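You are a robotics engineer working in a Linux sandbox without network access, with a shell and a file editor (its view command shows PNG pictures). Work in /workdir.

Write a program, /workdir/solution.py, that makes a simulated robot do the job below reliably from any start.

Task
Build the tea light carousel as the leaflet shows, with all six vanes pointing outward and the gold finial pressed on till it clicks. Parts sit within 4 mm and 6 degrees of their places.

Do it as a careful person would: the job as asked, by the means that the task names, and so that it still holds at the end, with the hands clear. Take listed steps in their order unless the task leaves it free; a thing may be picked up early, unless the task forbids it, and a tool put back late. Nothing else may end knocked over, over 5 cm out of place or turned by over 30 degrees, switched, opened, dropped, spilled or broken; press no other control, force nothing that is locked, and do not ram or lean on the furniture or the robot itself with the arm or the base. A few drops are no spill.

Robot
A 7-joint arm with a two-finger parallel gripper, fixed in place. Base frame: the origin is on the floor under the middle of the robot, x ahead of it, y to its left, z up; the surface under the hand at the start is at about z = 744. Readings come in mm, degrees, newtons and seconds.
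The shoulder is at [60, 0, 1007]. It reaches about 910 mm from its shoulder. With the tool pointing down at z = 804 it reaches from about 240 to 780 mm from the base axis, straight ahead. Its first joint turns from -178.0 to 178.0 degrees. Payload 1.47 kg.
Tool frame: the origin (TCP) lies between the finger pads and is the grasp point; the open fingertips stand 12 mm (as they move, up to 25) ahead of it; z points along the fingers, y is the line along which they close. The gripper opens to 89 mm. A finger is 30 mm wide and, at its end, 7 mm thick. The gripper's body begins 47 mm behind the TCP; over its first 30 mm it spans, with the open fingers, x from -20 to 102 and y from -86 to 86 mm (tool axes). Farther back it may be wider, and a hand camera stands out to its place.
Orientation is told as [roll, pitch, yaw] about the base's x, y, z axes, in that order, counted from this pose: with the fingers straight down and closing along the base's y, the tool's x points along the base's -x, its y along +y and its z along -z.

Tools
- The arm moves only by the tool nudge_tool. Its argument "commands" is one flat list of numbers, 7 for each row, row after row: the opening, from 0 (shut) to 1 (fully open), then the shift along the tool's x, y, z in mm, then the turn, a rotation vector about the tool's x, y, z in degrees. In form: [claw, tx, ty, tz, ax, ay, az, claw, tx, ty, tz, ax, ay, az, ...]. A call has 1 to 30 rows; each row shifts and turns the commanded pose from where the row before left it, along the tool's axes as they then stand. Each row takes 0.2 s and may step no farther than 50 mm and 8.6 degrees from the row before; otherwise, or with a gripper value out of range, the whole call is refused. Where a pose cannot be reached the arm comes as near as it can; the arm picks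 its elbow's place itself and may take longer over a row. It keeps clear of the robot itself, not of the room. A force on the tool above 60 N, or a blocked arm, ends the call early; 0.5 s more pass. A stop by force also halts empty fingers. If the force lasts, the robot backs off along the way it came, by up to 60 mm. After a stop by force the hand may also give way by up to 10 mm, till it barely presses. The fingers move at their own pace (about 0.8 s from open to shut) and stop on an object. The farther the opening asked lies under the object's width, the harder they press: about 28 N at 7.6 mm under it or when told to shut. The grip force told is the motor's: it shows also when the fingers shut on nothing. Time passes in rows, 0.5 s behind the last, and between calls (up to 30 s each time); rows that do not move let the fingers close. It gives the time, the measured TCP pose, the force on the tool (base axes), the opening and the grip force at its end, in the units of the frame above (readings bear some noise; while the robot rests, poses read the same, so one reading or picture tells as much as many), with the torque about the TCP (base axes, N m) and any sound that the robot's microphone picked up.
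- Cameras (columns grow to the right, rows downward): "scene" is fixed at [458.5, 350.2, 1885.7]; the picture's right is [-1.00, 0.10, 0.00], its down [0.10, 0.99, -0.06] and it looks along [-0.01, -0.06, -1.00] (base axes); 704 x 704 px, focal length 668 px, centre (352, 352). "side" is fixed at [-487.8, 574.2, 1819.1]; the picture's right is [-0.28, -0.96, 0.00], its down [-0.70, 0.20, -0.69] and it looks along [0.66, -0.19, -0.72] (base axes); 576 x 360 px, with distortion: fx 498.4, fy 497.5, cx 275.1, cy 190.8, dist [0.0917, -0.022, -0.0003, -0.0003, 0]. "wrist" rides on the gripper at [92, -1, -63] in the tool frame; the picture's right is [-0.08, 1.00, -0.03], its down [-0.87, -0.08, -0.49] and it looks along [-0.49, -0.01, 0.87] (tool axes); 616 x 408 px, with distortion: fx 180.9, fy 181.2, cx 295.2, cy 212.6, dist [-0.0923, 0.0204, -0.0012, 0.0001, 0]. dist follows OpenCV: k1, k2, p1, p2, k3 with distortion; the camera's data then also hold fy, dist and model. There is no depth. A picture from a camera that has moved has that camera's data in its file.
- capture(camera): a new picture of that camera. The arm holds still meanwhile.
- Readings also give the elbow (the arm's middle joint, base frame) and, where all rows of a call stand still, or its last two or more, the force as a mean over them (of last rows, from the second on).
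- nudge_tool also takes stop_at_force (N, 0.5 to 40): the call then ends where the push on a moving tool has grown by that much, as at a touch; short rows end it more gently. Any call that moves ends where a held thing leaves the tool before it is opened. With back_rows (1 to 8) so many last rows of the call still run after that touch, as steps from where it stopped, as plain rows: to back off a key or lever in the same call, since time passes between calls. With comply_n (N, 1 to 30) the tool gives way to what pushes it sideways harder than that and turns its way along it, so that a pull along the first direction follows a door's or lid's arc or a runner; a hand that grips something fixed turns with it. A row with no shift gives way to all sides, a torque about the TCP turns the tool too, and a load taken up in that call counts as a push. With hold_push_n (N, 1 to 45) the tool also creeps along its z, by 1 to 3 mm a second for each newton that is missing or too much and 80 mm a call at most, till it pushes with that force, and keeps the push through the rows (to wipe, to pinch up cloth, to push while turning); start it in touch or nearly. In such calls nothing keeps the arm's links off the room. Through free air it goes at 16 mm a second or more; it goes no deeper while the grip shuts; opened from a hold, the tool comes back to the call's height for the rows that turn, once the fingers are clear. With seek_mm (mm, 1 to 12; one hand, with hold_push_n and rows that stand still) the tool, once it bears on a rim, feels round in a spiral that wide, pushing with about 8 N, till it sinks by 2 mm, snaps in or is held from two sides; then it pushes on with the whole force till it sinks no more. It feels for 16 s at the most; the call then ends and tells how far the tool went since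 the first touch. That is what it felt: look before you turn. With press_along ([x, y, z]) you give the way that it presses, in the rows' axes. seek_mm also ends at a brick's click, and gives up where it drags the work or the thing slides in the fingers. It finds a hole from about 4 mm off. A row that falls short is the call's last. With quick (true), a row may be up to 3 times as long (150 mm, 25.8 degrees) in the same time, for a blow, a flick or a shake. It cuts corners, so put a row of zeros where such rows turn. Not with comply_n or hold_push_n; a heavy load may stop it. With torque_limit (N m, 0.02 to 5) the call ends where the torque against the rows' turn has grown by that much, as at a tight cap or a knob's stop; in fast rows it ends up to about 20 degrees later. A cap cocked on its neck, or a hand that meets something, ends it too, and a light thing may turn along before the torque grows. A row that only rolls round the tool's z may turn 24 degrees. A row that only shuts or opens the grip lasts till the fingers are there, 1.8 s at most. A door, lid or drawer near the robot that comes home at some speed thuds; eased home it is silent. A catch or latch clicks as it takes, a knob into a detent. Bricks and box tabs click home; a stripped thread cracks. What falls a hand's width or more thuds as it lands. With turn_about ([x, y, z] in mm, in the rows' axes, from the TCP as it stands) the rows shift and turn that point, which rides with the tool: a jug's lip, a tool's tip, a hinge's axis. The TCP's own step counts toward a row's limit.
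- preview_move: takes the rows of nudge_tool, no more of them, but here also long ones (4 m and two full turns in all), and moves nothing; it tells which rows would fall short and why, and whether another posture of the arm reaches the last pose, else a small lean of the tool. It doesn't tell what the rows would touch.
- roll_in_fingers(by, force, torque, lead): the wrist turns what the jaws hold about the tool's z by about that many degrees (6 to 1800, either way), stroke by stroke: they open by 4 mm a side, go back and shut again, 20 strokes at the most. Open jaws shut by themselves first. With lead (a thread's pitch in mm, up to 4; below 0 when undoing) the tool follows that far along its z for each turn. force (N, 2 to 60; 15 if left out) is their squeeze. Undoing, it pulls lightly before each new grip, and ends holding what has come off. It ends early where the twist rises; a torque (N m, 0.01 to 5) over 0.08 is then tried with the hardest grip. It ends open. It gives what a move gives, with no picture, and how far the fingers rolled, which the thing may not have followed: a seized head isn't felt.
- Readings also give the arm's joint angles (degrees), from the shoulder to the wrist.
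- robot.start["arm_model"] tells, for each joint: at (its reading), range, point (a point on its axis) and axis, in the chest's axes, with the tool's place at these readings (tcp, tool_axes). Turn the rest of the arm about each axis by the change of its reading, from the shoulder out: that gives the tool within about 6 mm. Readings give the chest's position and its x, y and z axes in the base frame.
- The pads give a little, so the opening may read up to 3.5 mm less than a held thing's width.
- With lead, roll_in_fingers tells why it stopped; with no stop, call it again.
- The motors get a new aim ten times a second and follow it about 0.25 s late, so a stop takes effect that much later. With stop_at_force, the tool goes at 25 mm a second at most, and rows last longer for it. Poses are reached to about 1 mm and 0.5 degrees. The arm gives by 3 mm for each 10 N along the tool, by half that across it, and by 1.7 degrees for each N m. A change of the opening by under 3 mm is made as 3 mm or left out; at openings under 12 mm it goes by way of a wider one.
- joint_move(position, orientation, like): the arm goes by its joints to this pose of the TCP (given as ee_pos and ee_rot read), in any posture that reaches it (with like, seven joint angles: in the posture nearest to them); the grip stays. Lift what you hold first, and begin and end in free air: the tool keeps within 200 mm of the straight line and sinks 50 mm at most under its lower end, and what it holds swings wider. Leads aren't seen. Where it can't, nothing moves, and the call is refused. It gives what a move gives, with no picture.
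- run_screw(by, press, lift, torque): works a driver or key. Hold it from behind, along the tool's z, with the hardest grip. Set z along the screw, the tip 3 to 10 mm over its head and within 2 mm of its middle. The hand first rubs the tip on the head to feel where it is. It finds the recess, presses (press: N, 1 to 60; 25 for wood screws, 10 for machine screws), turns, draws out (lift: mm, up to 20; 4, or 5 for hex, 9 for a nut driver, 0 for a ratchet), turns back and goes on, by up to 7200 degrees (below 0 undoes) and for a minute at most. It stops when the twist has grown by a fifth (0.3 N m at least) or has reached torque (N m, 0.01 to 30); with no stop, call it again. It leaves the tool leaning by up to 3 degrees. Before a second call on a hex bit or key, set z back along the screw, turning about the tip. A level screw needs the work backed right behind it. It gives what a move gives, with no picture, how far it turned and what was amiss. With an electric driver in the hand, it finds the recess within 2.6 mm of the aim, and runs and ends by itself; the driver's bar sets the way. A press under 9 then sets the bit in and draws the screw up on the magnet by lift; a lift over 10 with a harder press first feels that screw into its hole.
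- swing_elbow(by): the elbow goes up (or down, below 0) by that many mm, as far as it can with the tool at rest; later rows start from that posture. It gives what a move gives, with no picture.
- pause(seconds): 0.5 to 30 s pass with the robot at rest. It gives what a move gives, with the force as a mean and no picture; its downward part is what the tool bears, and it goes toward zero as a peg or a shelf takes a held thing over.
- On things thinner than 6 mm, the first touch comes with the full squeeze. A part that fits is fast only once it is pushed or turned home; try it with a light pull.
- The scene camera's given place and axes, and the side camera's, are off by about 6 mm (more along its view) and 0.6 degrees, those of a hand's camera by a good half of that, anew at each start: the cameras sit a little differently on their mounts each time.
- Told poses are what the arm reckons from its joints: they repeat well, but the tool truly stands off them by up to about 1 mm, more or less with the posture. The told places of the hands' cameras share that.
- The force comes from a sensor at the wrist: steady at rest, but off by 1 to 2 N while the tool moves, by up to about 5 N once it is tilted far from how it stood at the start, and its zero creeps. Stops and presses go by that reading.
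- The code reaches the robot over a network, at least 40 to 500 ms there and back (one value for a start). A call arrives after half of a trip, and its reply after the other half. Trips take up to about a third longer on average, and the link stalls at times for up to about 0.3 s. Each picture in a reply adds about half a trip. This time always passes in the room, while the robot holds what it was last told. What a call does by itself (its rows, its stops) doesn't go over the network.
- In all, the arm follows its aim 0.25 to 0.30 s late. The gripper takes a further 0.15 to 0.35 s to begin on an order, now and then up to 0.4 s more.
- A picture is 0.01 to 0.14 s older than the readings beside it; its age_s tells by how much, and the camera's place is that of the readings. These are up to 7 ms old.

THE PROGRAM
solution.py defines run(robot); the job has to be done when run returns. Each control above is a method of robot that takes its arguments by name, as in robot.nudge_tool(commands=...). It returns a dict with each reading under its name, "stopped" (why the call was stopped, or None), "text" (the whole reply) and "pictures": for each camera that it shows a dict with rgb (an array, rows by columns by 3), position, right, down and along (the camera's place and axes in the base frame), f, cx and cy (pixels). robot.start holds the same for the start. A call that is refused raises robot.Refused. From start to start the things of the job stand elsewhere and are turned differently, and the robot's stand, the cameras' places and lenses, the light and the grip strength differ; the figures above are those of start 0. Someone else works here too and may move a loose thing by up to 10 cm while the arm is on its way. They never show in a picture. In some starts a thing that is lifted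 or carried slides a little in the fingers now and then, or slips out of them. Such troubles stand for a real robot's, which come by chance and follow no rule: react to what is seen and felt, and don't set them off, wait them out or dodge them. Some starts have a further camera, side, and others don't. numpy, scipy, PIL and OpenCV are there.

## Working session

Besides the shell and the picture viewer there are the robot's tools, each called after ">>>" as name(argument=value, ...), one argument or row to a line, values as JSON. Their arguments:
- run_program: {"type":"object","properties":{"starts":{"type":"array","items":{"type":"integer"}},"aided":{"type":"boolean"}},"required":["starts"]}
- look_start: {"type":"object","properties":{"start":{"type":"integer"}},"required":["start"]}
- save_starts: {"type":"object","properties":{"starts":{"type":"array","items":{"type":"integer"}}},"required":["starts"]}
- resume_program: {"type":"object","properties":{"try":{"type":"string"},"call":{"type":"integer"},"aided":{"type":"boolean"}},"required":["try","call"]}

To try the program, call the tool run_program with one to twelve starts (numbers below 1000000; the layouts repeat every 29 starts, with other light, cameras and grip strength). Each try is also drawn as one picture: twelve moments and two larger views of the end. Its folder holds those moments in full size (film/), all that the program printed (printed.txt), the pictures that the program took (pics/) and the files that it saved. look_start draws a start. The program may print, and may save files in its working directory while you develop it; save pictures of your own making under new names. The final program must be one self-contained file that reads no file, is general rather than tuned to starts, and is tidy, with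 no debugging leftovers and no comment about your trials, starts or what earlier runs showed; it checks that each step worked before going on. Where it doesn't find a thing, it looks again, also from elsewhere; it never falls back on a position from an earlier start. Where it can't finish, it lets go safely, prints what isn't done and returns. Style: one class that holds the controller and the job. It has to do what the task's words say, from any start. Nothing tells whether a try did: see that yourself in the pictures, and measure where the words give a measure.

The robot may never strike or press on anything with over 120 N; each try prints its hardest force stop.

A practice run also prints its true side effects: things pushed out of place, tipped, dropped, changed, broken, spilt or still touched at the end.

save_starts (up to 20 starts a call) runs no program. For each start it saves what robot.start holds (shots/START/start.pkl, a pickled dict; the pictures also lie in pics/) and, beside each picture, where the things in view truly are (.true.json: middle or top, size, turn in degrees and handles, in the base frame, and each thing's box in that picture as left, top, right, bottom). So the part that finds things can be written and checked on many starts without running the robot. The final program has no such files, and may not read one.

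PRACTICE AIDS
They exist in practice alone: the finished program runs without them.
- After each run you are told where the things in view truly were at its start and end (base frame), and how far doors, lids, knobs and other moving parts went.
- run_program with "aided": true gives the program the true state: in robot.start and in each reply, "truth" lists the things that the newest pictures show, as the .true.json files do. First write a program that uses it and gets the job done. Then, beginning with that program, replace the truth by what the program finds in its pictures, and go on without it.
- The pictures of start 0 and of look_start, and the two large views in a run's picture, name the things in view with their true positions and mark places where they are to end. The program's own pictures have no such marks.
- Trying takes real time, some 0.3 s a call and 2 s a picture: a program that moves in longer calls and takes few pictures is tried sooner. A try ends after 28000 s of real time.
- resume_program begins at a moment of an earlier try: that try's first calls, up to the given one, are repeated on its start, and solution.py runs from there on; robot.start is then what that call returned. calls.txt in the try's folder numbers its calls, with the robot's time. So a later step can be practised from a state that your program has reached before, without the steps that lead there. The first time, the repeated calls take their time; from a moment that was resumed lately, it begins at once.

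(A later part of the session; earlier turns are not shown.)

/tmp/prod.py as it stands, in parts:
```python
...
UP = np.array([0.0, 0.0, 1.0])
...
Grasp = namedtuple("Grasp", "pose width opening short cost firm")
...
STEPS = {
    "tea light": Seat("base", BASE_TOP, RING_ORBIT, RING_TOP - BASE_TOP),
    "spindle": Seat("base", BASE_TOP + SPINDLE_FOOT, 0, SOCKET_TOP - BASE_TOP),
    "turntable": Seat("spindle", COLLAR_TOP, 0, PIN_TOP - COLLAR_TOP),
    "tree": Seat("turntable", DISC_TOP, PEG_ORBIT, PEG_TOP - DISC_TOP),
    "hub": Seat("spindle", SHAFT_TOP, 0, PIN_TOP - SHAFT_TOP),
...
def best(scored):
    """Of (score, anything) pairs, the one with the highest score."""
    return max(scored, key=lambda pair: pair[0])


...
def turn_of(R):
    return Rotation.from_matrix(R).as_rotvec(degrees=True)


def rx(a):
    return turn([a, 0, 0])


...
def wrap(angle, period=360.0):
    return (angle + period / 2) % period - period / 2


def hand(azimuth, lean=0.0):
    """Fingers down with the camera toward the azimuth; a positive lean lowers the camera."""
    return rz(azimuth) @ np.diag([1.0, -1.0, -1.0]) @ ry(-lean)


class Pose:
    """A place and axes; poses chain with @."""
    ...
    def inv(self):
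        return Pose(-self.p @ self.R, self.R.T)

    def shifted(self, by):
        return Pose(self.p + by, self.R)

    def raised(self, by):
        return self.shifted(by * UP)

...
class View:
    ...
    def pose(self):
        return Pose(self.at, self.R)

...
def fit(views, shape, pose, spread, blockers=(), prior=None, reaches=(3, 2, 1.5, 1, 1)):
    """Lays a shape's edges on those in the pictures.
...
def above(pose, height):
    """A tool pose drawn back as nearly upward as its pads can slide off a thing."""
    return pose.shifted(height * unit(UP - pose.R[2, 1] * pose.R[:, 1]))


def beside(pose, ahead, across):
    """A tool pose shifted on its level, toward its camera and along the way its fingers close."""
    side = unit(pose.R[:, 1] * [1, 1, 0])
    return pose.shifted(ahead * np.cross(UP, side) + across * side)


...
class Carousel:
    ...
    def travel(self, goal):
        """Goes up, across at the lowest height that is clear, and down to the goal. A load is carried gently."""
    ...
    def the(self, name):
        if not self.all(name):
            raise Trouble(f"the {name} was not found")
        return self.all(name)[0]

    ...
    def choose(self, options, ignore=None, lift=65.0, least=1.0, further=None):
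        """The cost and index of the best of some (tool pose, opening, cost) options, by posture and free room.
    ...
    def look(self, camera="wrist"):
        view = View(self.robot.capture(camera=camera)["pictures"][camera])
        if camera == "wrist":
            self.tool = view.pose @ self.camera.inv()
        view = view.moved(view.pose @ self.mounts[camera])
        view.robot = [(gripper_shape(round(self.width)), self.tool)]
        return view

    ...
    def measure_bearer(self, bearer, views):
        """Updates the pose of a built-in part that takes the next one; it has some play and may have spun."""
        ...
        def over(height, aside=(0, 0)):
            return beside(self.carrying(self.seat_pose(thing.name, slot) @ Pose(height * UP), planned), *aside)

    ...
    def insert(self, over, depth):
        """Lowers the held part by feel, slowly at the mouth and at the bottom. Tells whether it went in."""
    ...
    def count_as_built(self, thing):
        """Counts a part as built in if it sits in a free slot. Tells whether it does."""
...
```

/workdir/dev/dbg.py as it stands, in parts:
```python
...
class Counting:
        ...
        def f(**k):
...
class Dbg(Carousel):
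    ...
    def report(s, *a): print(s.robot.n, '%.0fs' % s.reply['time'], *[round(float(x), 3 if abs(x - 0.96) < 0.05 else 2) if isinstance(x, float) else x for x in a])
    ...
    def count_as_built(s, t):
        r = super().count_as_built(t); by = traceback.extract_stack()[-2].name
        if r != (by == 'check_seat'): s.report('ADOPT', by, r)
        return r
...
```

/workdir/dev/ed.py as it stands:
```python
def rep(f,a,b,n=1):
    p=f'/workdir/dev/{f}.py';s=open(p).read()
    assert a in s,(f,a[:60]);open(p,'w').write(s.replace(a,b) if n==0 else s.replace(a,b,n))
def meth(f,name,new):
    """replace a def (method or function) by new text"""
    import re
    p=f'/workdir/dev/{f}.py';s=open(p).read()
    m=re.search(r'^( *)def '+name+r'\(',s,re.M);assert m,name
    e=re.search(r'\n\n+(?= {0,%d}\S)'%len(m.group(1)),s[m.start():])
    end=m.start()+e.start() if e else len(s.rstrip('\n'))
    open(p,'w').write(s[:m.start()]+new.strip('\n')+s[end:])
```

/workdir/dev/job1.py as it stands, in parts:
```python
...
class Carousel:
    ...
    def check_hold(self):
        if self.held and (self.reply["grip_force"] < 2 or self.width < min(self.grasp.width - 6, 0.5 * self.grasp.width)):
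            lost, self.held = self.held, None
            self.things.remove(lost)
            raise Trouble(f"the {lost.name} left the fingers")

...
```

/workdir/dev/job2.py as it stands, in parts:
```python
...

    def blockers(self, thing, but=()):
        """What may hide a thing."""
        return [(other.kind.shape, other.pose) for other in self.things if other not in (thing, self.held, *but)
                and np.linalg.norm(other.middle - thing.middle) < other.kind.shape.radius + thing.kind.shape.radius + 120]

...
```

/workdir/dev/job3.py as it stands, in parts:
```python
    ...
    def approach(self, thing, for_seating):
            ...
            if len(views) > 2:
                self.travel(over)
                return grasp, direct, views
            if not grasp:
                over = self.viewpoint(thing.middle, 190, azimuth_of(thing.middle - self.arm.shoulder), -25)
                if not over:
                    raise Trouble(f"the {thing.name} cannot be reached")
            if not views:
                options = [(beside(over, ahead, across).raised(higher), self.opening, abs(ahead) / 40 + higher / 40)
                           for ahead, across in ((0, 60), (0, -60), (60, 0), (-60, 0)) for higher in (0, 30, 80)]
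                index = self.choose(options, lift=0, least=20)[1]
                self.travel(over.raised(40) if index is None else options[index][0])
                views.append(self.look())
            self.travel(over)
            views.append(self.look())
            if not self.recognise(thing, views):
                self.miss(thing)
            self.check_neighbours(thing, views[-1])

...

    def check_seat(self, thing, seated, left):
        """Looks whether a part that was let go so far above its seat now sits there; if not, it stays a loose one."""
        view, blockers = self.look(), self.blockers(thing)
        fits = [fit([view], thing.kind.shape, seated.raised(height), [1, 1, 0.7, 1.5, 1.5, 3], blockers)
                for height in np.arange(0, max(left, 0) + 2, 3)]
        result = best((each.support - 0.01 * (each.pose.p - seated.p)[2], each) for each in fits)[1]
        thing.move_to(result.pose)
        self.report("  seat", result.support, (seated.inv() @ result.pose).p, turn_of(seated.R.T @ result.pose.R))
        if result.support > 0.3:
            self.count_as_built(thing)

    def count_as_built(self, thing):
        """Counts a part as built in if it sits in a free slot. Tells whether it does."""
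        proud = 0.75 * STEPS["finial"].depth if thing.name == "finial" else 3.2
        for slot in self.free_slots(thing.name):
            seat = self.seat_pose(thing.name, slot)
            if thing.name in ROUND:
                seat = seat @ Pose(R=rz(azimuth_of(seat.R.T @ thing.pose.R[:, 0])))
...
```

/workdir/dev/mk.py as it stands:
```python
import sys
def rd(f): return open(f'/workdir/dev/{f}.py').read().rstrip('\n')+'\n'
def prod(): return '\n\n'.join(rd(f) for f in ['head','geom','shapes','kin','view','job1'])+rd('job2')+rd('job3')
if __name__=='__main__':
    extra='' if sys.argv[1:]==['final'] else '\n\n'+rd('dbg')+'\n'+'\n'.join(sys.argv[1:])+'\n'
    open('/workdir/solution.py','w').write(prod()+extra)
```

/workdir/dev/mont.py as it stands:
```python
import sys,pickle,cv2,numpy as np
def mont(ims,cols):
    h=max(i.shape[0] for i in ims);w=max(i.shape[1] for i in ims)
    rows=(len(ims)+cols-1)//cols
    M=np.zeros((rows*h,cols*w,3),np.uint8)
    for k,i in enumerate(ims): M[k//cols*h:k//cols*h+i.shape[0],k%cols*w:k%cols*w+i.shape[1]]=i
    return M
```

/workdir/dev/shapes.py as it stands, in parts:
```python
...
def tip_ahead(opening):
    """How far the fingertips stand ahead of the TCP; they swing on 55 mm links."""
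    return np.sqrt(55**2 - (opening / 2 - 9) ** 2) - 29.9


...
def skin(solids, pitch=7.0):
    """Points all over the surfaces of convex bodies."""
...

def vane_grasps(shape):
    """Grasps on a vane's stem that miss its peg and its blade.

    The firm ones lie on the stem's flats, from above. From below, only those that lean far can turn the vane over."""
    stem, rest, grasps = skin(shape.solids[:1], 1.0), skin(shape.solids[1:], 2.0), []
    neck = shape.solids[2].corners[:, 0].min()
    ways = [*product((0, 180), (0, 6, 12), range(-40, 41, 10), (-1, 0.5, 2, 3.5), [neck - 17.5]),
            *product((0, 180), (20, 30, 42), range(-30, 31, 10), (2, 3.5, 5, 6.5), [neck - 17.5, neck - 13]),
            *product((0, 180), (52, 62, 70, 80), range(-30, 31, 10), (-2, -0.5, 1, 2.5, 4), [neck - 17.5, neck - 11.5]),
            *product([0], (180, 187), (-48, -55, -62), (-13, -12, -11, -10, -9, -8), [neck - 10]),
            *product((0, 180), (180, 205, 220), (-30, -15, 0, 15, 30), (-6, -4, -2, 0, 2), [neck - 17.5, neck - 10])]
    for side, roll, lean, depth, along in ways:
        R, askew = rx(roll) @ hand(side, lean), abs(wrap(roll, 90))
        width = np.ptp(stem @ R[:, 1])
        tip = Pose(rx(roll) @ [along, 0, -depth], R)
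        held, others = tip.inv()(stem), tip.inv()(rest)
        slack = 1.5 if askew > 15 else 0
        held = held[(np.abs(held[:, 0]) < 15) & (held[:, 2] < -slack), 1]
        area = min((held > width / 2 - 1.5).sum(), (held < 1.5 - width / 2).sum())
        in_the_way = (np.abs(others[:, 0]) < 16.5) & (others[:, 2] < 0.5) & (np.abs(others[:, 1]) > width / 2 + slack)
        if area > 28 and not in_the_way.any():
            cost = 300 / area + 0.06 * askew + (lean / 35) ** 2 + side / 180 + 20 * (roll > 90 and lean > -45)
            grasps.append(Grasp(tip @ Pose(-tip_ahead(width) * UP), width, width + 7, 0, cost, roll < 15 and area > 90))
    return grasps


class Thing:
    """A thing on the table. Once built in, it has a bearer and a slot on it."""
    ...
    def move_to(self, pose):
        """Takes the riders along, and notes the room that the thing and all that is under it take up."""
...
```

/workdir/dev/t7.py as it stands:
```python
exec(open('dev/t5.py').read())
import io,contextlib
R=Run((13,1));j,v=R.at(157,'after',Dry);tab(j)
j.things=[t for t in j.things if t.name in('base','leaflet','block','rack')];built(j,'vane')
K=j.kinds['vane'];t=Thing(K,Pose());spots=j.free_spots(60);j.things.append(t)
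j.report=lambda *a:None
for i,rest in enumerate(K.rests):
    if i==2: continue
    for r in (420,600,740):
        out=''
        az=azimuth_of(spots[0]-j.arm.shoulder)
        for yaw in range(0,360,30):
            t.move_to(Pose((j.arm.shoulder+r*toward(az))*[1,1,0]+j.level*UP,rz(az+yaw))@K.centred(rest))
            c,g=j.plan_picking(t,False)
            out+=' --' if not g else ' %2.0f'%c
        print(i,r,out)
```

```bash
cd /workdir && dev/q
```

```text
## 020_start2
 4 sight 0.54 [526.61 -97.53 734.91] [ -0.07 0.17 -15.55]
 19 calibrated 0.941 745.33 [ 518.11 -103.49 745.33] -15.5 [-0.41 0.53 -7.15 -0.18 0.04 -0.05] [-4.78 0.03 3.24 -0. 0.06 0.53]
tea 65 feel False off [0.5 0.39 3.42] F [-0.3, -0.3, 0.2]
tea 68 seat 0.77 [ 1.34 -0.06 2.68] [-0.65 2.53 -0.74]
tea 90 inhand True [ 0.14 -0.01 -0.1 ] [ 0.46 -1.38 -0.08] [-0.13 0.21] 0.82
tea 91 feel False off [ 0.11 -0.11 4.05] F [-0.2, 0.4, -0.2]
tea 101 recognise tea light {} True 0.67 [ 574. -537. 744.] [-3.17 -0.6 -1.31] 0.989
tea 114 inhand False [0.05 0.38 0.19] [0.04 0.03 0.03] [0.12 0.2 ] 0.31
tea 116 inhand False [-0.11 -0.28 -0.24] [-0. -0.07 0.01] [0.19 0.2 ] 0.32
tea 118 inhand False [0.1 0.11 0.1 ] [0.16 0.05 0.06] [0.13 0.13] 0.36
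tree 177 recognise tree {} True 0.62 [ 312. -142. 745.] [ 0.04 -0.07 -0.01] 1.0
tree 180 recognise tree {} True 0.62 [ 312. -142. 745.] [ 0.12 0.26 -0.02] 1.0
tree 194 inhand False [ 0.01 -0.03 -0.19] [ 0.07 -0.02 -0.03] [-0.06 0.01] 0.39
tree 205 recognise tree {} True 0.63 [ 363. -348. 745.] [ 1.15 1.26 -0.01] 1.0
tree 230 recognise tree {} True 0.66 [ 432. -349. 745.] [ 0.65 0.22 -0.02] 1.0
tree 258 recognise tree {} True 0.63 [ 376. -573. 745.] [-2.07 -1.23 -0.01] 1.0
fini 322 inhand True [-0.23 -0.27 -0.06] [ 0.28 -2.58 -0.34] [-0.1 0.14] 0.58
fini 334 feel False off [ 0.65 -0.1 7.99] F [-0.1, 0.2, 0.6]
fini  ! 337 ['heard: snap'] [-0.2, 0.3, 25.2]
vane 363 seat 0.54 [ 0.76 -0.45 0.18] [0.14 3.19 1.74]
vane 388 seat 0.58 [ 1.95 -0.87 0.39] [ 0.22 2.63 -0. ]
vane 412 seat 0.68 [1.7 0.27 0.28] [-0.41 2.02 0.9 ]
vane 437 seat 0.44 [ 1.73 -0.71 0.58] [-0.95 -0.04 0.06]
vane 490 seat 0.64 [0.92 0.13 0.6 ] [-1.83 2.22 -0.61]
vane END None cpu 113 real 1002
## 020_start4
 23 calibrated 0.989 730.36 [594.48 298.42 730.36] -4.61 [-0.02 -1.1 -4.41 -0.23 -0.1 0.05] [ 5.6 6.02 0.93 -0. 0.11 0.33]
tea 70 feel False off [0.5 0.59 3.07] F [0.1, -0.2, 0.5]
tea 95 feel False off [0.58 0.4 3.2 ] F [0.0, -0.4, 0.4]
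tea 120 feel False off [0.65 0.12 2.81] F [-0.2, -0.5, 0.2]
tree 249 plan False 4.17 az -95 z [ 0.04 0.44 -0.9 ] gc 0.3 cpu 0.7
tree 255 plan False 4.02 az -95 z [ 0.04 0.44 -0.9 ] gc 0.3 cpu 0.7
fini 314 plan False 7.0 az 20 z [ 0. 0. -1.] gc 4.0 cpu 0.3
fini 320 plan False 6.96 az 20 z [ 0. 0. -1.] gc 4.0 cpu 0.3
fini 326 PUTDOWN
fini 350 inhand True [-0. -0.07 0.26] [-0.05 1.78 -0.08] [-0.3 0.12] 0.63
fini 363 feel False off [ 0.67 -0.12 7.94] F [-0.2, -0.6, 1.0]
fini  ! 364 ['heard: snap'] [-0.2, -0.6, 8.5]
vane 388 seat 0.49 [ 2.69 -0.14 0.37] [ 2.81 0.46 -0.01]
vane 400 inhand False [-0.43 -0.26 -0.04] [-2.33 0.11 0.48]
vane 408 inhand True [ 0.2 -0.28 -0.64] [0.28 0.09 0.07] [-0.25 0.13] 0.71
vane 410 inhand True [-0.11 0.18 0.67] [ 0.86 -0.41 -0.31] [-0.23 0.2 ] 0.71
vane 411 feel False off [0.64 0.22 6.26] F [-0.5, -0.9, 0.3]
vane 415 seat 0.54 [ 2.71 0.56 -0.29] [ 2.48 0.71 -0.3 ]
vane 440 seat 0.6 [ 1.96 -0.39 -0.38] [-0.99 2.3 0.05]
vane 455 inhand True [-0.28 -0.06 0.16] [-0.56 -1.92 0.29] [-0.13 0.13] 0.68
vane 463 seat 0.62 [ 0.96 -0.01 -0.25] [1.07 2.66 1.36]
vane 466 travel [ 93. 68. -36. 46. 4. 82. -3.] planned [ 82. 64. -6. 45. -23. 84. 6.]
vane 488 plan False 4.08 az 81 z [ 0.41 0.07 -0.91] gc 1.9 cpu 0.2
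vane 495 plan False 3.6 az 82 z [ 0.49 0.05 -0.87] gc 1.5 cpu 0.2
vane 501 PUTDOWN
vane 524 inhand True [-0.23 0.01 0.76] [-0.01 -8.84 -0.07] [-0.56 0.49] 0.67
vane 532 seat 0.69 [-0.07 -0.83 -0.31] [-1.27 2.07 0.87]
vane END None cpu 114 real 1001
## 020_start5
  REFUSED 2 joint_move it found no way there; nothing moved
 4 travel [-22. -57. -33. 129. -28. 102. 37.] planned [-85. -42. 0. 131. 0. 91. 0.]
  REFUSED 21 joint_move it found no way there; nothing moved
 24 calibrated 0.987 737.4 [479.25 0.18 737.4 ] -24.58 [-1. -2.12 2. -0.44 -0.06 -0.03] [ 7.27 -14.63 -8.69 0. 0.03 0.22]
tea 118 feel False off [ 0.29 -0.17 2.82] F [-0.4, 0.0, 0.3]
fini 311 plan False 8.97 az -70 z [ 0.09 -0.24 -0.97] gc 5.6 cpu 0.1
fini 316 plan False 8.71 az -72 z [ 0.08 -0.25 -0.97] gc 5.6 cpu 0.1
fini 322 PUTDOWN
fini 356 feel False off [ 0.57 -0.59 7.94] F [0.1, -0.4, 1.4]
fini  ! 358 ['heard: snap'] [0.2, -0.4, 18.0]
vane 383 seat 0.34 [ 1.41 -0.26 -0.18] [ 1.3 0.2 -0.05]
vane 401 inhand True [ 0.03 -0.08 0.07] [-0.33 -2.52 -0.25] [-0.28 0.19] 0.65
vane 425 inhand True [-0.09 0.24 -0.11] [-0.06 -3.61 0.14] [-0.29 0.33] 0.76
vane 427 bearer [0.02 0.07 0.16] [-0.16 -0.35 -2.98] tilt [ 0.92 -0.24] [0.61 0.76]
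vane 430 feel False off [ 0.79 0.47 10.33] F [-0.6, 0.0, -0.4]
vane 434 seat 0.44 [ 0.93 0.77 -0.59] [-2.07 -0.38 0.13]
vane 459 seat 0.73 [-0.39 -0.25 -0.28] [1.18 2.54 0.33]
vane 484 seat 0.67 [ 0.39 0.11 -0.2 ] [-0.19 2.25 0.62]
vane 503 inhand True [ 0.1 0.01 -0.15] [-0.92 -2.19 -0.01] [-0.25 0.11] 0.68
vane 511 seat 0.72 [ 0.6 -0.33 0.21] [-1.67 2.29 -0.53]
vane  REFUSED 513 joint_move it found no way there; nothing moved
vane END None cpu 111 real 1036
## 020_start6
 21 calibrated 0.935 741.47 [495.78 78.5 741.47] -33.6 [-0.7 1.36 2.4 -0.12 0.12 0.18] [-7.24 -4.51 -8.47 0. 0.11 0.27]
tea 68 feel False off [ 0.79 -0.16 2.84] F [-0.2, 0.0, 0.2]
tea 88 inhand True [1.44 0.08 2.22] [-0.33 3.57 0.01] [-0.63 0.55] 0.59
tea 90 inhand False [-0.08 -0.13 0.2 ] [-0.22 -0.22 0.02] [0.02 0.18] 0.39
tea 93 feel False off [0.51 0.26 4.56] F [0.1, 0.2, 0.3]
tea 96 seat 0.78 [ 0.2 -0.93 2.83] [0.15 0.04 0.25]
spin 137 inhand True [0.14 0.16 2.35] [-0.1 -0.39 -0.06] [-0.17 0.11] 0.67
spin 142 feel False off [0.39 0.09 3.14] F [-0.1, -0.1, 0.6]
turn 162 inhand True [ 0.52 -0.12 -0.28] [-0.89 -1.16 -1.52] [-0.34 0.45] 0.79
tree 240 inhand True [-1.81 0.07 -0.38] [-0.42 0.57 0.27] [-0.5 0.56] 0.72
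tree 243 feel False off [ 0.67 -0.74 7.45] F [-0.7, -1.0, 1.7]
tree 244 feel False off [ 0.37 -0.14 6.25] F [0.0, -0.3, 0.7]
hub  ! 290 stopped in row 10: the held thing left the tool [] [0.0, -0.2, 0.1]
hub hub (1 to go): the hub left the fingers.
fini 350 feel False off [ 0.7 -0.36 7.87] F [0.4, -0.3, 1.4]
fini  ! 355 ['heard: snap'] [-1.1, -0.4, 39.5]
vane 383 seat 0.45 [ 1.88 -0.68 0.03] [ 0.12 -1.89 -0.02]
vane 420 inhand False [-0.27 -0.47 -0.32] [-2.04 0.63 -0.12]
vane 434 seat 0.71 [ 0.7 -0.9 -0.26] [0.49 2.41 0.65]
vane 434 plan False 5.19 az -52 z [-0.12 -0.09 -0.99] gc 3.7 cpu 0.3
vane 441 plan False 4.93 az -51 z [-0.12 -0.1 -0.99] gc 3.7 cpu 0.3
vane 447 PUTDOWN
vane 470 inhand True [ 0.03 0.2 -0.04] [-0.46 -2.39 -0.1 ] [-0.36 0.14] 0.61
vane 478 seat 0.62 [ 1.2 -0.24 -0.47] [-1.43 2.16 -0.07]
vane 478 plan False 7.41 az -63 z [ 0.12 0.25 -0.96] gc 5.7 cpu 0.3
vane 485 plan False 6.98 az -63 z [ 0.12 0.25 -0.96] gc 5.7 cpu 0.3
vane  ! 491 stopped in row 7: the held thing left the tool [] [-0.2, -1.0, 1.0]
vane vane (2 to go): the vane left the fingers.
vane 495 plan False 7.63 az -75 z [ 0.17 0.22 -0.96] gc 5.7 cpu 0.3
vane 501 plan False 7.04 az -75 z [ 0.17 0.22 -0.96] gc 5.7 cpu 0.3
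vane 507 PUTDOWN
vane 528 inhand True [-0.13 0.13 0.23] [-0.56 -2.19 -0.04] [-0.33 0.24] 0.66
vane 536 seat 0.67 [ 0.35 0.59 -0.42] [0.35 3.04 0.86]
vane 551 inhand False [ 0.44 0.43 -0.49] [-2.14 -0. 0.44]
vane 556 inhand True [ 0.18 -0.02 0.34] [ 0.45 0.67 -0.32] [-0.25 0.11] 0.65
vane 564 seat 0.67 [-0.17 -0.32 -0.6 ] [-2.32 2.45 0.26]
vane END None cpu 120 real 1082
```

```bash
cd /workdir && cat > dev/ends <<'EOF'
#!/usr/bin/env python3
# montage of the last film frame round the carousel
import sys,glob,cv2,numpy as np
sys.path.insert(0,'/workdir/dev')
from mont import mont
ims=[]
for d in sorted(glob.glob('/workdir/runs/%03d_*'%int(sys.argv[1]))):
    im=cv2.imread(sorted(glob.glob(d+'/film/*.png'))[-1]);f=im.astype(float)+1
    m=((f[...,2]/f[...,1]>1.7)&(f[...,0]/f[...,1]>0.7)&(f[...,2]>70)).astype(np.uint8)
    m=cv2.morphologyEx(m,cv2.MORPH_CLOSE,np.ones((25,25)));n,l,s,c=cv2.connectedComponentsWithStats(m)
    k=1+np.argmax(s[1:,4]*(s[1:,2:4].max(1)<220)/(100+np.linalg.norm(c[1:]-352,axis=1)));x,y=c[k]
    z=2.0;im=cv2.warpAffine(im,np.array([[z,0,190-z*x],[0,z,200-z*y]]),(380,380),flags=cv2.INTER_CUBIC)
    cv2.putText(im,d.split('_')[-1],(3,14),0,0.5,(0,255,255));ims.append(im)
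cv2.imwrite('/workdir/v/a.png',mont(ims,min(4,len(ims))))
EOF
chmod +x dev/ends; dev/ends 20; dev/x "
exec(open('dev/t7.py').read().split('for i,rest')[0])
t.move_to(Pose(spots[0],rz(30))@K.centred(K.rests[5]));why(j,t);print(K.rests[5](K.shape.corners)[:,2].min())
"
```

```text
0 56 ik 26 19 table ok 0 -0.8 things ok 56 all 0
7 17 ik 6 6 table ok 0 -1.8 things ok 17 all 0
0.019090722059757148
```

View /workdir/v/a.png

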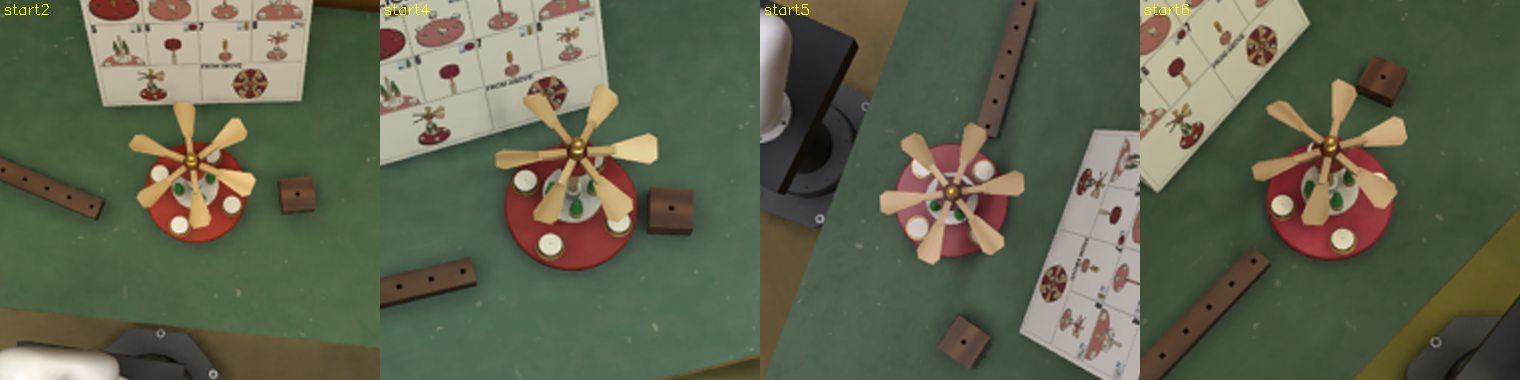

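```bash
cd /workdir && cat > /tmp/e.py <<'EOF'
exec(open('/workdir/dev/ed.py').read())
meth('shapes','vane_grasps','''
def vane_grasps(shape):
    """Grasps on a vane's stem or peg that miss the rest of it.

    The firm ones lie on the stem's flats, from above. From below, only those that lean far can turn the vane over."""
    stem, peg, blade = skin(shape.solids[:1], 1.0), skin(shape.solids[1:2], 1.0), skin(shape.solids[2:], 2.0)
    neck, grasps = blade[:, 0].min(), []
    ways = [*product((0, 180), (0, 6, 12), range(-40, 41, 10), (-1, 0.5, 2, 3.5), [neck - 17.5]),
            *product((0, 180), (20, 30, 42), range(-30, 31, 10), (2, 3.5, 5, 6.5), (neck - 17.5, neck - 13)),
            *product((0, 180), (52, 62, 70, 80), range(-30, 31, 10), (-2, -0.5, 1, 2.5, 4), (neck - 17.5, neck - 11.5)),
            *product([0], (180, 187), (-48, -55, -62), range(-13, -7), [neck - 10]),
            *product((0, 180), [180], range(-30, 31, 15), range(-6, 3, 2), [neck - 17.5]),
            *product((90, 270), range(135, 226, 15), [0], (-7.5, -9), [0])]
    for side, roll, lean, depth, along in ways:
        part, rest, askew = (peg, stem, 0) if side % 180 else (stem, np.vstack([peg, blade]), abs(wrap(roll, 90)))
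        tip = Pose(R=rx(roll)) @ Pose([along, 0, -depth], hand(side, lean))
        part, rest = tip.inv()(part), tip.inv()(rest)
        width, slack = np.ptp(part[:, 1]), 1.5 if askew > 15 else 0
        held = part[(np.abs(part[:, 0]) < 15) & (part[:, 2] < -slack), 1]
        area = min((held > width / 2 - 1.5).sum(), (held < 1.5 - width / 2).sum())
        in_the_way = (np.abs(rest[:, 0]) < 16.5) & (rest[:, 2] < 0.5) & (np.abs(rest[:, 1]) > width / 2 + slack)
        if area > 28 and not in_the_way.any():
            cost = 300 / area + 0.06 * askew + (lean / 35) ** 2 + (side > 0) + 20 * (roll > 90 and lean > -45)
            firm = roll < 15 and area > 90
            grasps.append(Grasp(tip @ Pose(-tip_ahead(width) * UP), width, width + 7, 0, cost, firm))
    return grasps
''')
rep('job1','self.width < min(self.grasp.width - 6, 0.5 * self.grasp.width)','self.width < 0.4 * self.grasp.width')
EOF
python3 /tmp/e.py; dev/x "exec(open('dev/t7.py').read())
G=j.grasps_of_vanes;print(len(G),sum(g.firm for g in G))
del j.report
t.move_to(Pose(spots[0],rz(30))@K.centred(K.rests[5]));chain(j,t)
" ; dev/x "
many([(20,5,383,'hub',70),(20,4,388,'hub',70),(20,2,68,'tea light',35),(20,6,96,'tea light',35)],size=450)"
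```

```text
0 420   3  3  4  5  5  4  3  3  3  3  3  3
0 600   3  3  3  3  4  4  3  4  4  4  3  3
0 740   3  3  3  3  3  4  5  8  8  7  7  5
1 420   4  5  6  6  6  4  4  4  4  4  4  4
1 600   4  4  5  6  5  5  5  7  6  6  6  4
1 740   4  4  4  4  5  5  9  8  7  7  7  8
3 420   4  4  4  4  4  5  5  5  4  4  4  4
3 600   4  4  4  4  4  5  5  5  4  4  4  4
3 740  --  9  9  9 10 13 14 15 -- -- -- --
4 420  16 13 12 11 11 11 11 11 11 13 19 20
4 600  12 12 11 10 14 25 25 25 25 10 10 12
4 740  12 11 10 24 25 28 28 -- 26 26 10 10
5 420  26 26 27 26 26 26 26 26 26 26 26 26
5 600  26 26 26 26 26 26 26 26 26 26 26 26
5 740  26 26 26 26 26 29 -- -- -- -- -- 27
363 110
vane [ 406.87 -327.14    7.56] [133.   0.  30.]
157 0s   plan True inf cpu 0.0
157 0s   plan False 26.18 az -60 z [ 0.15 -0.25 -0.96] gc 25.2 cpu 0.1
   roll 30 [ 0.   -0.5   0.87]
157 0s PUTDOWN
   travel [ 481.56 -269.74  847.8 ] z [ 0.13 -0.23 -0.96]
   let go 12.891844311815767
vane [ 486.02 -277.46    7.07] [ 165.3    0.  -150. ]
157 0s   plan True inf cpu 0.0
157 0s   plan False 10.02 az -142 z [-0.69 -0.29 -0.66] gc 6.5 cpu 0.2
   roll 7 [ 0.74 -0.08  0.66]
157 0s PUTDOWN
   travel [ 473.86 -275.92  886.58] z [-0.62 -0.66 -0.43]
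   let go 45
vane [ 486.24 -280.32   18.26] [ -29.   10. -150.]
157 0s   plan True 3.29 az -150 z [-0.11  0.5  -0.86] gc 1.9 cpu 1.4
```

View /workdir/v/a.png

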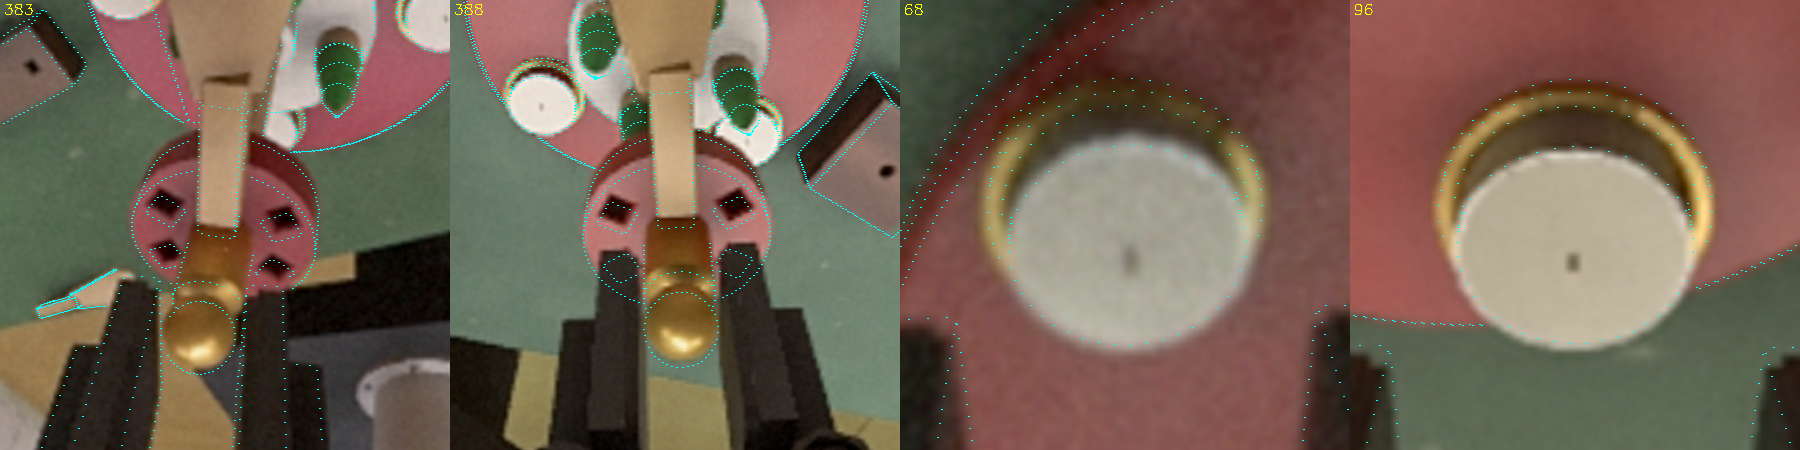

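```bash
cd /workdir && cat > /tmp/e.py <<'EOF'
exec(open('/workdir/dev/ed.py').read())
rep('job3','''                options = [(beside(over, ahead, across).raised(higher), self.opening, abs(ahead) / 40 + higher / 40)
                           for ahead, across in ((0, 60), (0, -60), (60, 0), (-60, 0)) for higher in (0, 30, 80)]
                index = self.choose(options, lift=0, least=20)[1]
                self.travel(over.raised(40) if index is None else options[index][0])
                views.append(self.look())
''','''                views.append(self.look_from_beside(over))
''')
rep('job2','''    def blockers(self''','''    def look_from_beside(self, pose):
        """A wrist picture from a clear place next to a tool pose, for a second line of sight."""
        options = [(beside(pose, ahead, across).raised(higher), self.opening, abs(ahead) / 40 + higher / 40)
                   for ahead, across in ((0, 60), (0, -60), (60, 0), (-60, 0)) for higher in (0, 30, 80)]
        index = self.choose(options, lift=0, least=20)[1]
        self.travel(pose if index is None else options[index][0])
        return self.look()

    def blockers(self''')
meth('job3','check_seat','''
    def check_seat(self, thing, seated, left):
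        """Looks whether a part that was let go so far above its seat now sits there; if not, it stays a loose one."""
        bearer = self.the(STEPS[thing.name].bearer)
        thing.move_to(seated.raised(max(left, 0)))
        views, before = [self.look(), self.look_from_beside(self.aim)], bearer.pose.p
        if bearer.name == "hub":
            self.measure_bearer(bearer, views)
        seated = seated.shifted(bearer.pose.p - before)
        fits = [fit(views, thing.kind.shape, seated.raised(height), [1.5, 1.5, 1.5, 4, 4, 4], self.blockers(thing))
                for height in np.arange(0, max(left, 0) + 4, 3)]
        result = best((each.support - 0.01 * (each.pose.p - seated.p)[2], each) for each in fits)[1]
        thing.move_to(result.pose)
        self.report("  seat", result.support, (seated.inv() @ result.pose).p, turn_of(seated.R.T @ result.pose.R))
        if result.support > 0.3:
            self.count_as_built(thing)
''')
s=open('/workdir/dev/q').read()
s=s.replace("max(map(abs,nums[2:8]))<2:","max(map(abs,nums[2:5]))<1.8 and max(map(abs,nums[5:8]))<3.3:")
s=s.replace("        if k=='bearer' and","        if k=='inhand' and max(map(abs,nums[1:4]))<0.8 and max(map(abs,nums[4:7]))<3.5 and (len(nums)<8 or nums[-1]>0.35): continue\n        if k=='REFUSED' and 'no way' in l or k=='feel' and part=='fini' and nums[3]<9: continue\n        if k=='calibrated': l=l[:45]\n        if k=='bearer' and")
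s=s.replace("nums[1]>0.7 and abs","nums[1]>0.6 and abs").replace("abs(nums[3])<2.8","abs(nums[3])<3.5")
open('/workdir/dev/q','w').write(s)
EOF
python3 /tmp/e.py; python3 dev/mk.py
```

```text
(no output)
```

>>> run_program(
  starts=[7,8,9,10,11,12],
)

```text
start 7: the program ran to its end; ended at 1176 s after 623 calls; force stops 0; side effects: none; picture: runs/021_start7/film.png
truly, at the start (base frame, mm): carousel base middle [542.0, 69.0, 771.0], turned 92.0 degrees; tea light middle [406.0, -201.0, 754.0], turned -150.0 degrees; tea light middle [542.0, -242.0, 754.0], turned 73.0 degrees; tea light middle [319.0, 14.0, 754.0], turned -148.0 degrees; tea light middle [718.0, -220.0, 754.0], turned -162.0 degrees; carousel spindle middle [542.0, -160.0, 852.0], turned -158.0 degrees; turntable middle [321.0, 236.0, 760.0], turned 4.0 degrees; fir tree middle [602.0, -262.0, 775.0], turned -21.0 degrees; fir tree middle [345.0, -85.0, 775.0], turned -28.0 degrees; fir tree middle [711.0, -314.0, 775.0], turned 170.0 degrees; fir tree middle [456.0, -380.0, 775.0], turned 176.0 degrees; vane hub middle [686.0, -128.0, 754.0], turned 80.0 degrees; wooden vane middle [284.0, 497.0, 753.0], turned -106.0 degrees; wooden vane middle [587.0, 556.0, 753.0], turned -7.0 degrees; wooden vane middle [594.0, 279.0, 753.0], turned -96.0 degrees; wooden vane middle [627.0, 414.0, 753.0], turned 15.0 degrees
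truly, at the end (base frame, mm): carousel base middle [542.0, 69.0, 771.0], turned 92.0 degrees; tea light middle [603.0, 12.0, 774.0], turned -176.0 degrees; tea light middle [482.0, 126.0, 774.0], turned 149.0 degrees; tea light middle [599.0, 130.0, 774.0], turned -76.0 degrees; tea light middle [486.0, 9.0, 774.0], turned -141.0 degrees; carousel spindle middle [543.0, 70.0, 866.0], turned -156.0 degrees; turntable middle [543.0, 70.0, 819.0], turned 52.0 degrees; fir tree middle [517.0, 91.0, 839.0], turned -144.0 degrees; fir tree middle [564.0, 97.0, 838.0], turned 66.0 degrees; fir tree middle [522.0, 44.0, 840.0], turned -81.0 degrees; fir tree middle [570.0, 49.0, 839.0], turned 107.0 degrees; vane hub middle [545.0, 71.0, 944.0], turned -175.0 degrees; wooden vane middle [611.0, 76.0, 951.0], turned 5.0 degrees; wooden vane middle [479.0, 66.0, 954.0], turned -175.0 degrees; wooden vane middle [508.0, 125.0, 952.0], turned 125.0 degrees; wooden vane middle [517.0, 12.0, 954.0], turned -115.0 degrees

start 8: the program ran to its end; ended at 1177 s after 613 calls; force stops 0; side effects: none; picture: runs/021_start8/film.png
truly, at the start (base frame, mm): carousel base middle [424.0, 284.0, 756.0], turned -33.0 degrees; tea light middle [671.0, 124.0, 739.0], turned -40.0 degrees; tea light middle [638.0, -99.0, 739.0], turned -155.0 degrees; tea light middle [439.0, 23.0, 739.0], turned 180.0 degrees; tea light middle [519.0, 125.0, 739.0], turned -12.0 degrees; carousel spindle middle [587.0, 186.0, 838.0], turned -78.0 degrees; turntable middle [206.0, 383.0, 745.0], turned -137.0 degrees; fir tree middle [684.0, 4.0, 760.0], turned -141.0 degrees; fir tree middle [657.0, 242.0, 760.0], turned 151.0 degrees; fir tree middle [501.0, 70.0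, 760.0], turned -110.0 degrees; fir tree middle [645.0, 318.0, 760.0], turned -124.0 degrees; vane hub middle [155.0, 566.0, 739.0], turned 112.0 degrees; wooden vane middle [216.0, 767.0, 738.0], turned -15.0 degrees; wooden vane middle [361.0, 609.0, 738.0], turned -141.0 degrees; wooden vane middle [84.0, 486.0, 738.0], turned -97.0 degrees; wooden vane middle [49.0, 697.0, 738.0], turned -54.0 degrees
truly, at the end (base frame, mm): carousel base middle [424.0, 284.0, 756.0], turned -33.0 degrees; tea light middle [342.0, 268.0, 759.0], turned -45.0 degrees; tea light middle [441.0, 202.0, 759.0], turned -141.0 degrees; tea light middle [508.0, 301.0, 759.0], turned -140.0 degrees; tea light middle [408.0, 367.0, 759.0], turned -27.0 degrees; carousel spindle middle [425.0, 284.0, 852.0], turned -116.0 degrees; turntable middle [425.0, 284.0, 804.0], turned 84.0 degrees; fir tree middle [428.0, 318.0, 825.0], turned 21.0 degrees; fir tree middle [421.0, 250.0, 825.0], turned -47.0 degrees; fir tree middle [459.0, 281.0, 825.0], turned -74.0 degrees; fir tree middle [391.0, 287.0, 825.0], turned 112.0 degrees; vane hub middle [425.0, 285.0, 932.0], turned -1.0 degrees; wooden vane middle [358.0, 286.0, 940.0], turned 179.0 degrees; wooden vane middle [390.0, 227.0, 940.0], turned -121.0 degrees; wooden vane middle [492.0, 283.0, 940.0], turned -1.0 degrees; wooden vane middle [457.0, 226.0, 940.0], turned -61.0 degrees

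start 9: the program ran to its end; ended at 1246 s after 649 calls; force stops 0; side effects: carousel light0 broken; picture: runs/021_start9/film.png
truly, at the start (base frame, mm): carousel base middle [532.0, -116.0, 754.0], turned 75.0 degrees; tea light middle [350.0, -168.0, 739.0], turned 33.0 degrees; tea light middle [327.0, -385.0, 739.0], turned -79.0 degrees; tea light middle [586.0, -527.0, 739.0], turned -110.0 degrees; tea light middle [600.0, -256.0, 739.0], turned -118.0 degrees; carousel spindle middle [470.0, -274.0, 833.0], turned -49.0 degrees; turntable middle [354.0, -70.0, 744.0], turned -17.0 degrees; fir tree middle [543.0, -371.0, 758.0], turned -162.0 degrees; fir tree middle [332.0, -297.0, 758.0], turned -116.0 degrees; fir tree middle [564.0, -418.0, 758.0], turned 113.0 degrees; fir tree middle [757.0, -440.0, 758.0], turned -64.0 degrees; vane hub middle [299.0, 158.0, 739.0], turned 101.0 degrees; wooden vane middle [525.0, 381.0, 738.0], turned -113.0 degrees; wooden vane middle [366.0, 387.0, 738.0], turned 109.0 degrees; wooden vane middle [361.0, 210.0, 738.0], turned 166.0 degrees; wooden vane middle [602.0, 163.0, 738.0], turned 45.0 degrees
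truly, at the end (base frame, mm): carousel base middle [532.0, -116.0, 754.0], turned 74.0 degrees; tea light middle [601.0, -78.0, 757.0], turned -76.0 degrees; tea light middle [571.0, -187.0, 757.0], turned -169.0 degrees; tea light middle [463.0, -155.0, 757.0], turned -35.0 degrees; tea light middle [493.0, -46.0, 757.0], turned -37.0 degrees; carousel spindle middle [605.0, -152.0, 779.0], turned 165.0 degrees; turntable middle [572.0, -125.0, 791.0], turned 39.0 degrees; fir tree middle [613.0, -165.0, 758.0], turned 64.0 degrees; fir tree middle [631.0, -120.0, 758.0], turned -117.0 degrees; fir tree middle [686.0, -192.0, 740.0], turned 149.0 degrees; fir tree middle [581.0, -222.0, 740.0], turned 115.0 degrees; vane hub middle [661.0, -199.0, 759.0], turned 39.0 degrees; wooden vane middle [525.0, 381.0, 738.0], turned -113.0 degrees; wooden vane middle [366.0, 387.0, 738.0], turned 109.0 degrees; wooden vane middle [338.0, -288.0, 738.0], turned -149.0 degrees; wooden vane middle [598.0, 218.0, 738.0], turned 0.0 degrees

start 10: the program ran to its end; ended at 992 s after 570 calls; force stops 0; side effects: none; picture: runs/021_start10/film.png
truly, at the start (base frame, mm): carousel base middle [447.0, 351.0, 763.0], turned 141.0 degrees; tea light middle [484.0, 153.0, 747.0], turned -49.0 degrees; tea light middle [572.0, 151.0, 747.0], turned -118.0 degrees; tea light middle [385.0, 185.0, 747.0], turned -5.0 degrees; tea light middle [520.0, 195.0, 747.0], turned -85.0 degrees; carousel spindle middle [615.0, 228.0, 841.0], turned 4.0 degrees; turntable middle [120.0, 383.0, 753.0], turned 42.0 degrees; fir tree middle [446.0, 26.0, 767.0], turned 164.0 degrees; fir tree middle [657.0, 31.0, 767.0], turned 1.0 degrees; fir tree middle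 [633.0, 132.0, 767.0], turned -174.0 degrees; fir tree middle [531.0, 56.0, 767.0], turned 6.0 degrees; vane hub middle [265.0, 251.0, 747.0], turned 162.0 degrees; wooden vane middle [156.0, 750.0, 746.0], turned -171.0 degrees; wooden vane middle [92.0, 609.0, 746.0], turned -40.0 degrees; wooden vane middle [268.0, 630.0, 765.0], turned 51.0 degrees; wooden vane middle [-48.0, 491.0, 746.0], turned 110.0 degrees
truly, at the end (base frame, mm): carousel base middle [447.0, 351.0, 763.0], turned 141.0 degrees; tea light middle [439.0, 430.0, 766.0], turned -14.0 degrees; tea light middle [368.0, 344.0, 766.0], turned -143.0 degrees; tea light middle [526.0, 360.0, 766.0], turned 83.0 degrees; tea light middle [456.0, 273.0, 766.0], turned -79.0 degrees; carousel spindle middle [448.0, 352.0, 854.0], turned 70.0 degrees; turntable middle [448.0, 352.0, 808.0], turned 83.0 degrees; fir tree middle [452.0, 384.0, 828.0], turned -156.0 degrees; fir tree middle [444.0, 320.0, 828.0], turned 145.0 degrees; fir tree middle [416.0, 356.0, 829.0], turned 42.0 degrees; fir tree middle [480.0, 349.0, 828.0], turned -106.0 degrees; vane hub middle [450.0, 353.0, 929.0], turned -127.0 degrees; wooden vane middle [412.0, 302.0, 937.0], turned -127.0 degrees; wooden vane middle [512.0, 344.0, 935.0], turned -7.0 degrees; wooden vane middle [426.0, 411.0, 936.0], turned 113.0 degrees; wooden vane middle [488.0, 402.0, 935.0], turned 53.0 degrees

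start 11: the program ran to its end; ended at 1334 s after 764 calls; force stops 0; side effects: none; picture: runs/021_start11/film.png
truly, at the start (base frame, mm): carousel base middle [469.0, -152.0, 758.0], turned 5.0 degrees; tea light middle [314.0, -263.0, 742.0], turned 178.0 degrees; tea light middle [415.0, -377.0, 742.0], turned -108.0 degrees; tea light middle [522.0, -462.0, 742.0], turned 15.0 degrees; tea light middle [392.0, -302.0, 742.0], turned -74.0 degrees; carousel spindle middle [562.0, -336.0, 839.0], turned 158.0 degrees; turntable middle [350.0, 40.0, 747.0], turned 56.0 degrees; fir tree middle [619.0, -496.0, 762.0], turned 14.0 degrees; fir tree middle [309.0, -413.0, 762.0], turned -131.0 degrees; fir tree middle [349.0, -366.0, 762.0], turned 81.0 degrees; fir tree middle [640.0, -444.0, 762.0], turned -109.0 degrees; vane hub middle [324.0, 218.0, 742.0], turned 149.0 degrees; wooden vane middle [640.0, 259.0, 741.0], turned -23.0 degrees; wooden vane middle [349.0, 357.0, 741.0], turned 67.0 degrees; wooden vane middle [730.0, 173.0, 741.0], turned -25.0 degrees; wooden vane middle [540.0, 143.0, 760.0], turned -15.0 degrees
truly, at the end (base frame, mm): carousel base middle [469.0, -153.0, 758.0], turned 5.0 degrees; tea light middle [533.0, -205.0, 761.0], turned -163.0 degrees; tea light middle [416.0, -216.0, 761.0], turned 164.0 degrees; tea light middle [404.0, -100.0, 761.0], turned 132.0 degrees; tea light middle [522.0, -90.0, 761.0], turned 24.0 degrees; carousel spindle middle [470.0, -154.0, 853.0], turned 83.0 degrees; turntable middle [469.0, -153.0, 806.0], turned 109.0 degrees; fir tree middle [438.0, -165.0, 827.0], turned 26.0 degrees; fir tree middle [496.0, -153.0, 811.0], turned 161.0 degrees; fir tree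 middle [474.0, 14.0, 742.0], turned -19.0 degrees; fir tree middle [464.0, -83.0, 762.0], turned 16.0 degrees; vane hub middle [471.0, -154.0, 932.0], turned -156.0 degrees; wooden vane middle [418.0, -116.0, 942.0], turned 144.0 degrees; wooden vane middle [531.0, -128.0, 937.0], turned 24.0 degrees; wooden vane middle [478.0, -89.0, 939.0], turned 84.0 degrees; wooden vane middle [463.0, -220.0, 940.0], turned -97.0 degrees

start 12: the program ran to its end; ended at 1118 s after 582 calls; force stops 0; side effects: none; picture: runs/021_start12/film.png
truly, at the start (base frame, mm): carousel base middle [497.0, -88.0, 764.0], turned 69.0 degrees; tea light middle [509.0, -431.0, 748.0], turned -102.0 degrees; tea light middle [460.0, -411.0, 748.0], turned -38.0 degrees; tea light middle [281.0, -229.0, 748.0], turned 42.0 degrees; tea light middle [416.0, 157.0, 748.0], turned 145.0 degrees; carousel spindle middle [489.0, -324.0, 846.0], turned -138.0 degrees; turntable middle [337.0, 102.0, 754.0], turned -179.0 degrees; fir tree middle [281.0, -443.0, 768.0], turned -65.0 degrees; fir tree middle [305.0, -396.0, 768.0], turned 37.0 degrees; fir tree middle [330.0, -286.0, 768.0], turned -166.0 degrees; fir tree middle [491.0, -254.0, 768.0], turned 174.0 degrees; vane hub middle [379.0, -593.0, 748.0], turned 153.0 degrees; wooden vane middle [589.0, 347.0, 748.0], turned 166.0 degrees; wooden vane middle [691.0, 78.0, 747.0], turned -44.0 degrees; wooden vane middle [353.0, 269.0, 747.0], turned 25.0 degrees; wooden vane middle [409.0, 364.0, 747.0], turned 145.0 degrees
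truly, at the end (base frame, mm): carousel base middle [497.0, -88.0, 764.0], turned 69.0 degrees; tea light middle [422.0, -123.0, 767.0], turned -95.0 degrees; tea light middle [464.0, -12.0, 767.0], turned 3.0 degrees; tea light middle [574.0, -54.0, 767.0], turned 141.0 degrees; tea light middle [532.0, -164.0, 767.0], turned 141.0 degrees; carousel spindle middle [498.0, -89.0, 860.0], turned -104.0 degrees; turntable middle [497.0, -89.0, 812.0], turned 128.0 degrees; fir tree middle [471.0, -111.0, 833.0], turned 140.0 degrees; fir tree middle [524.0, -69.0, 833.0], turned 89.0 degrees; fir tree middle [519.0, -116.0, 832.0], turned -160.0 degrees; fir tree middle [476.0, -63.0, 833.0], turned -68.0 degrees; vane hub middle [499.0, -90.0, 938.0], turned -51.0 degrees; wooden vane middle [523.0, -28.0, 947.0], turned 69.0 degrees; wooden vane middle [434.0, -100.0, 947.0], turned -171.0 degrees; wooden vane middle [541.0, -141.0, 945.0], turned -51.0 degrees; wooden vane middle [458.0, -39.0, 947.0], turned 129.0 degrees
```

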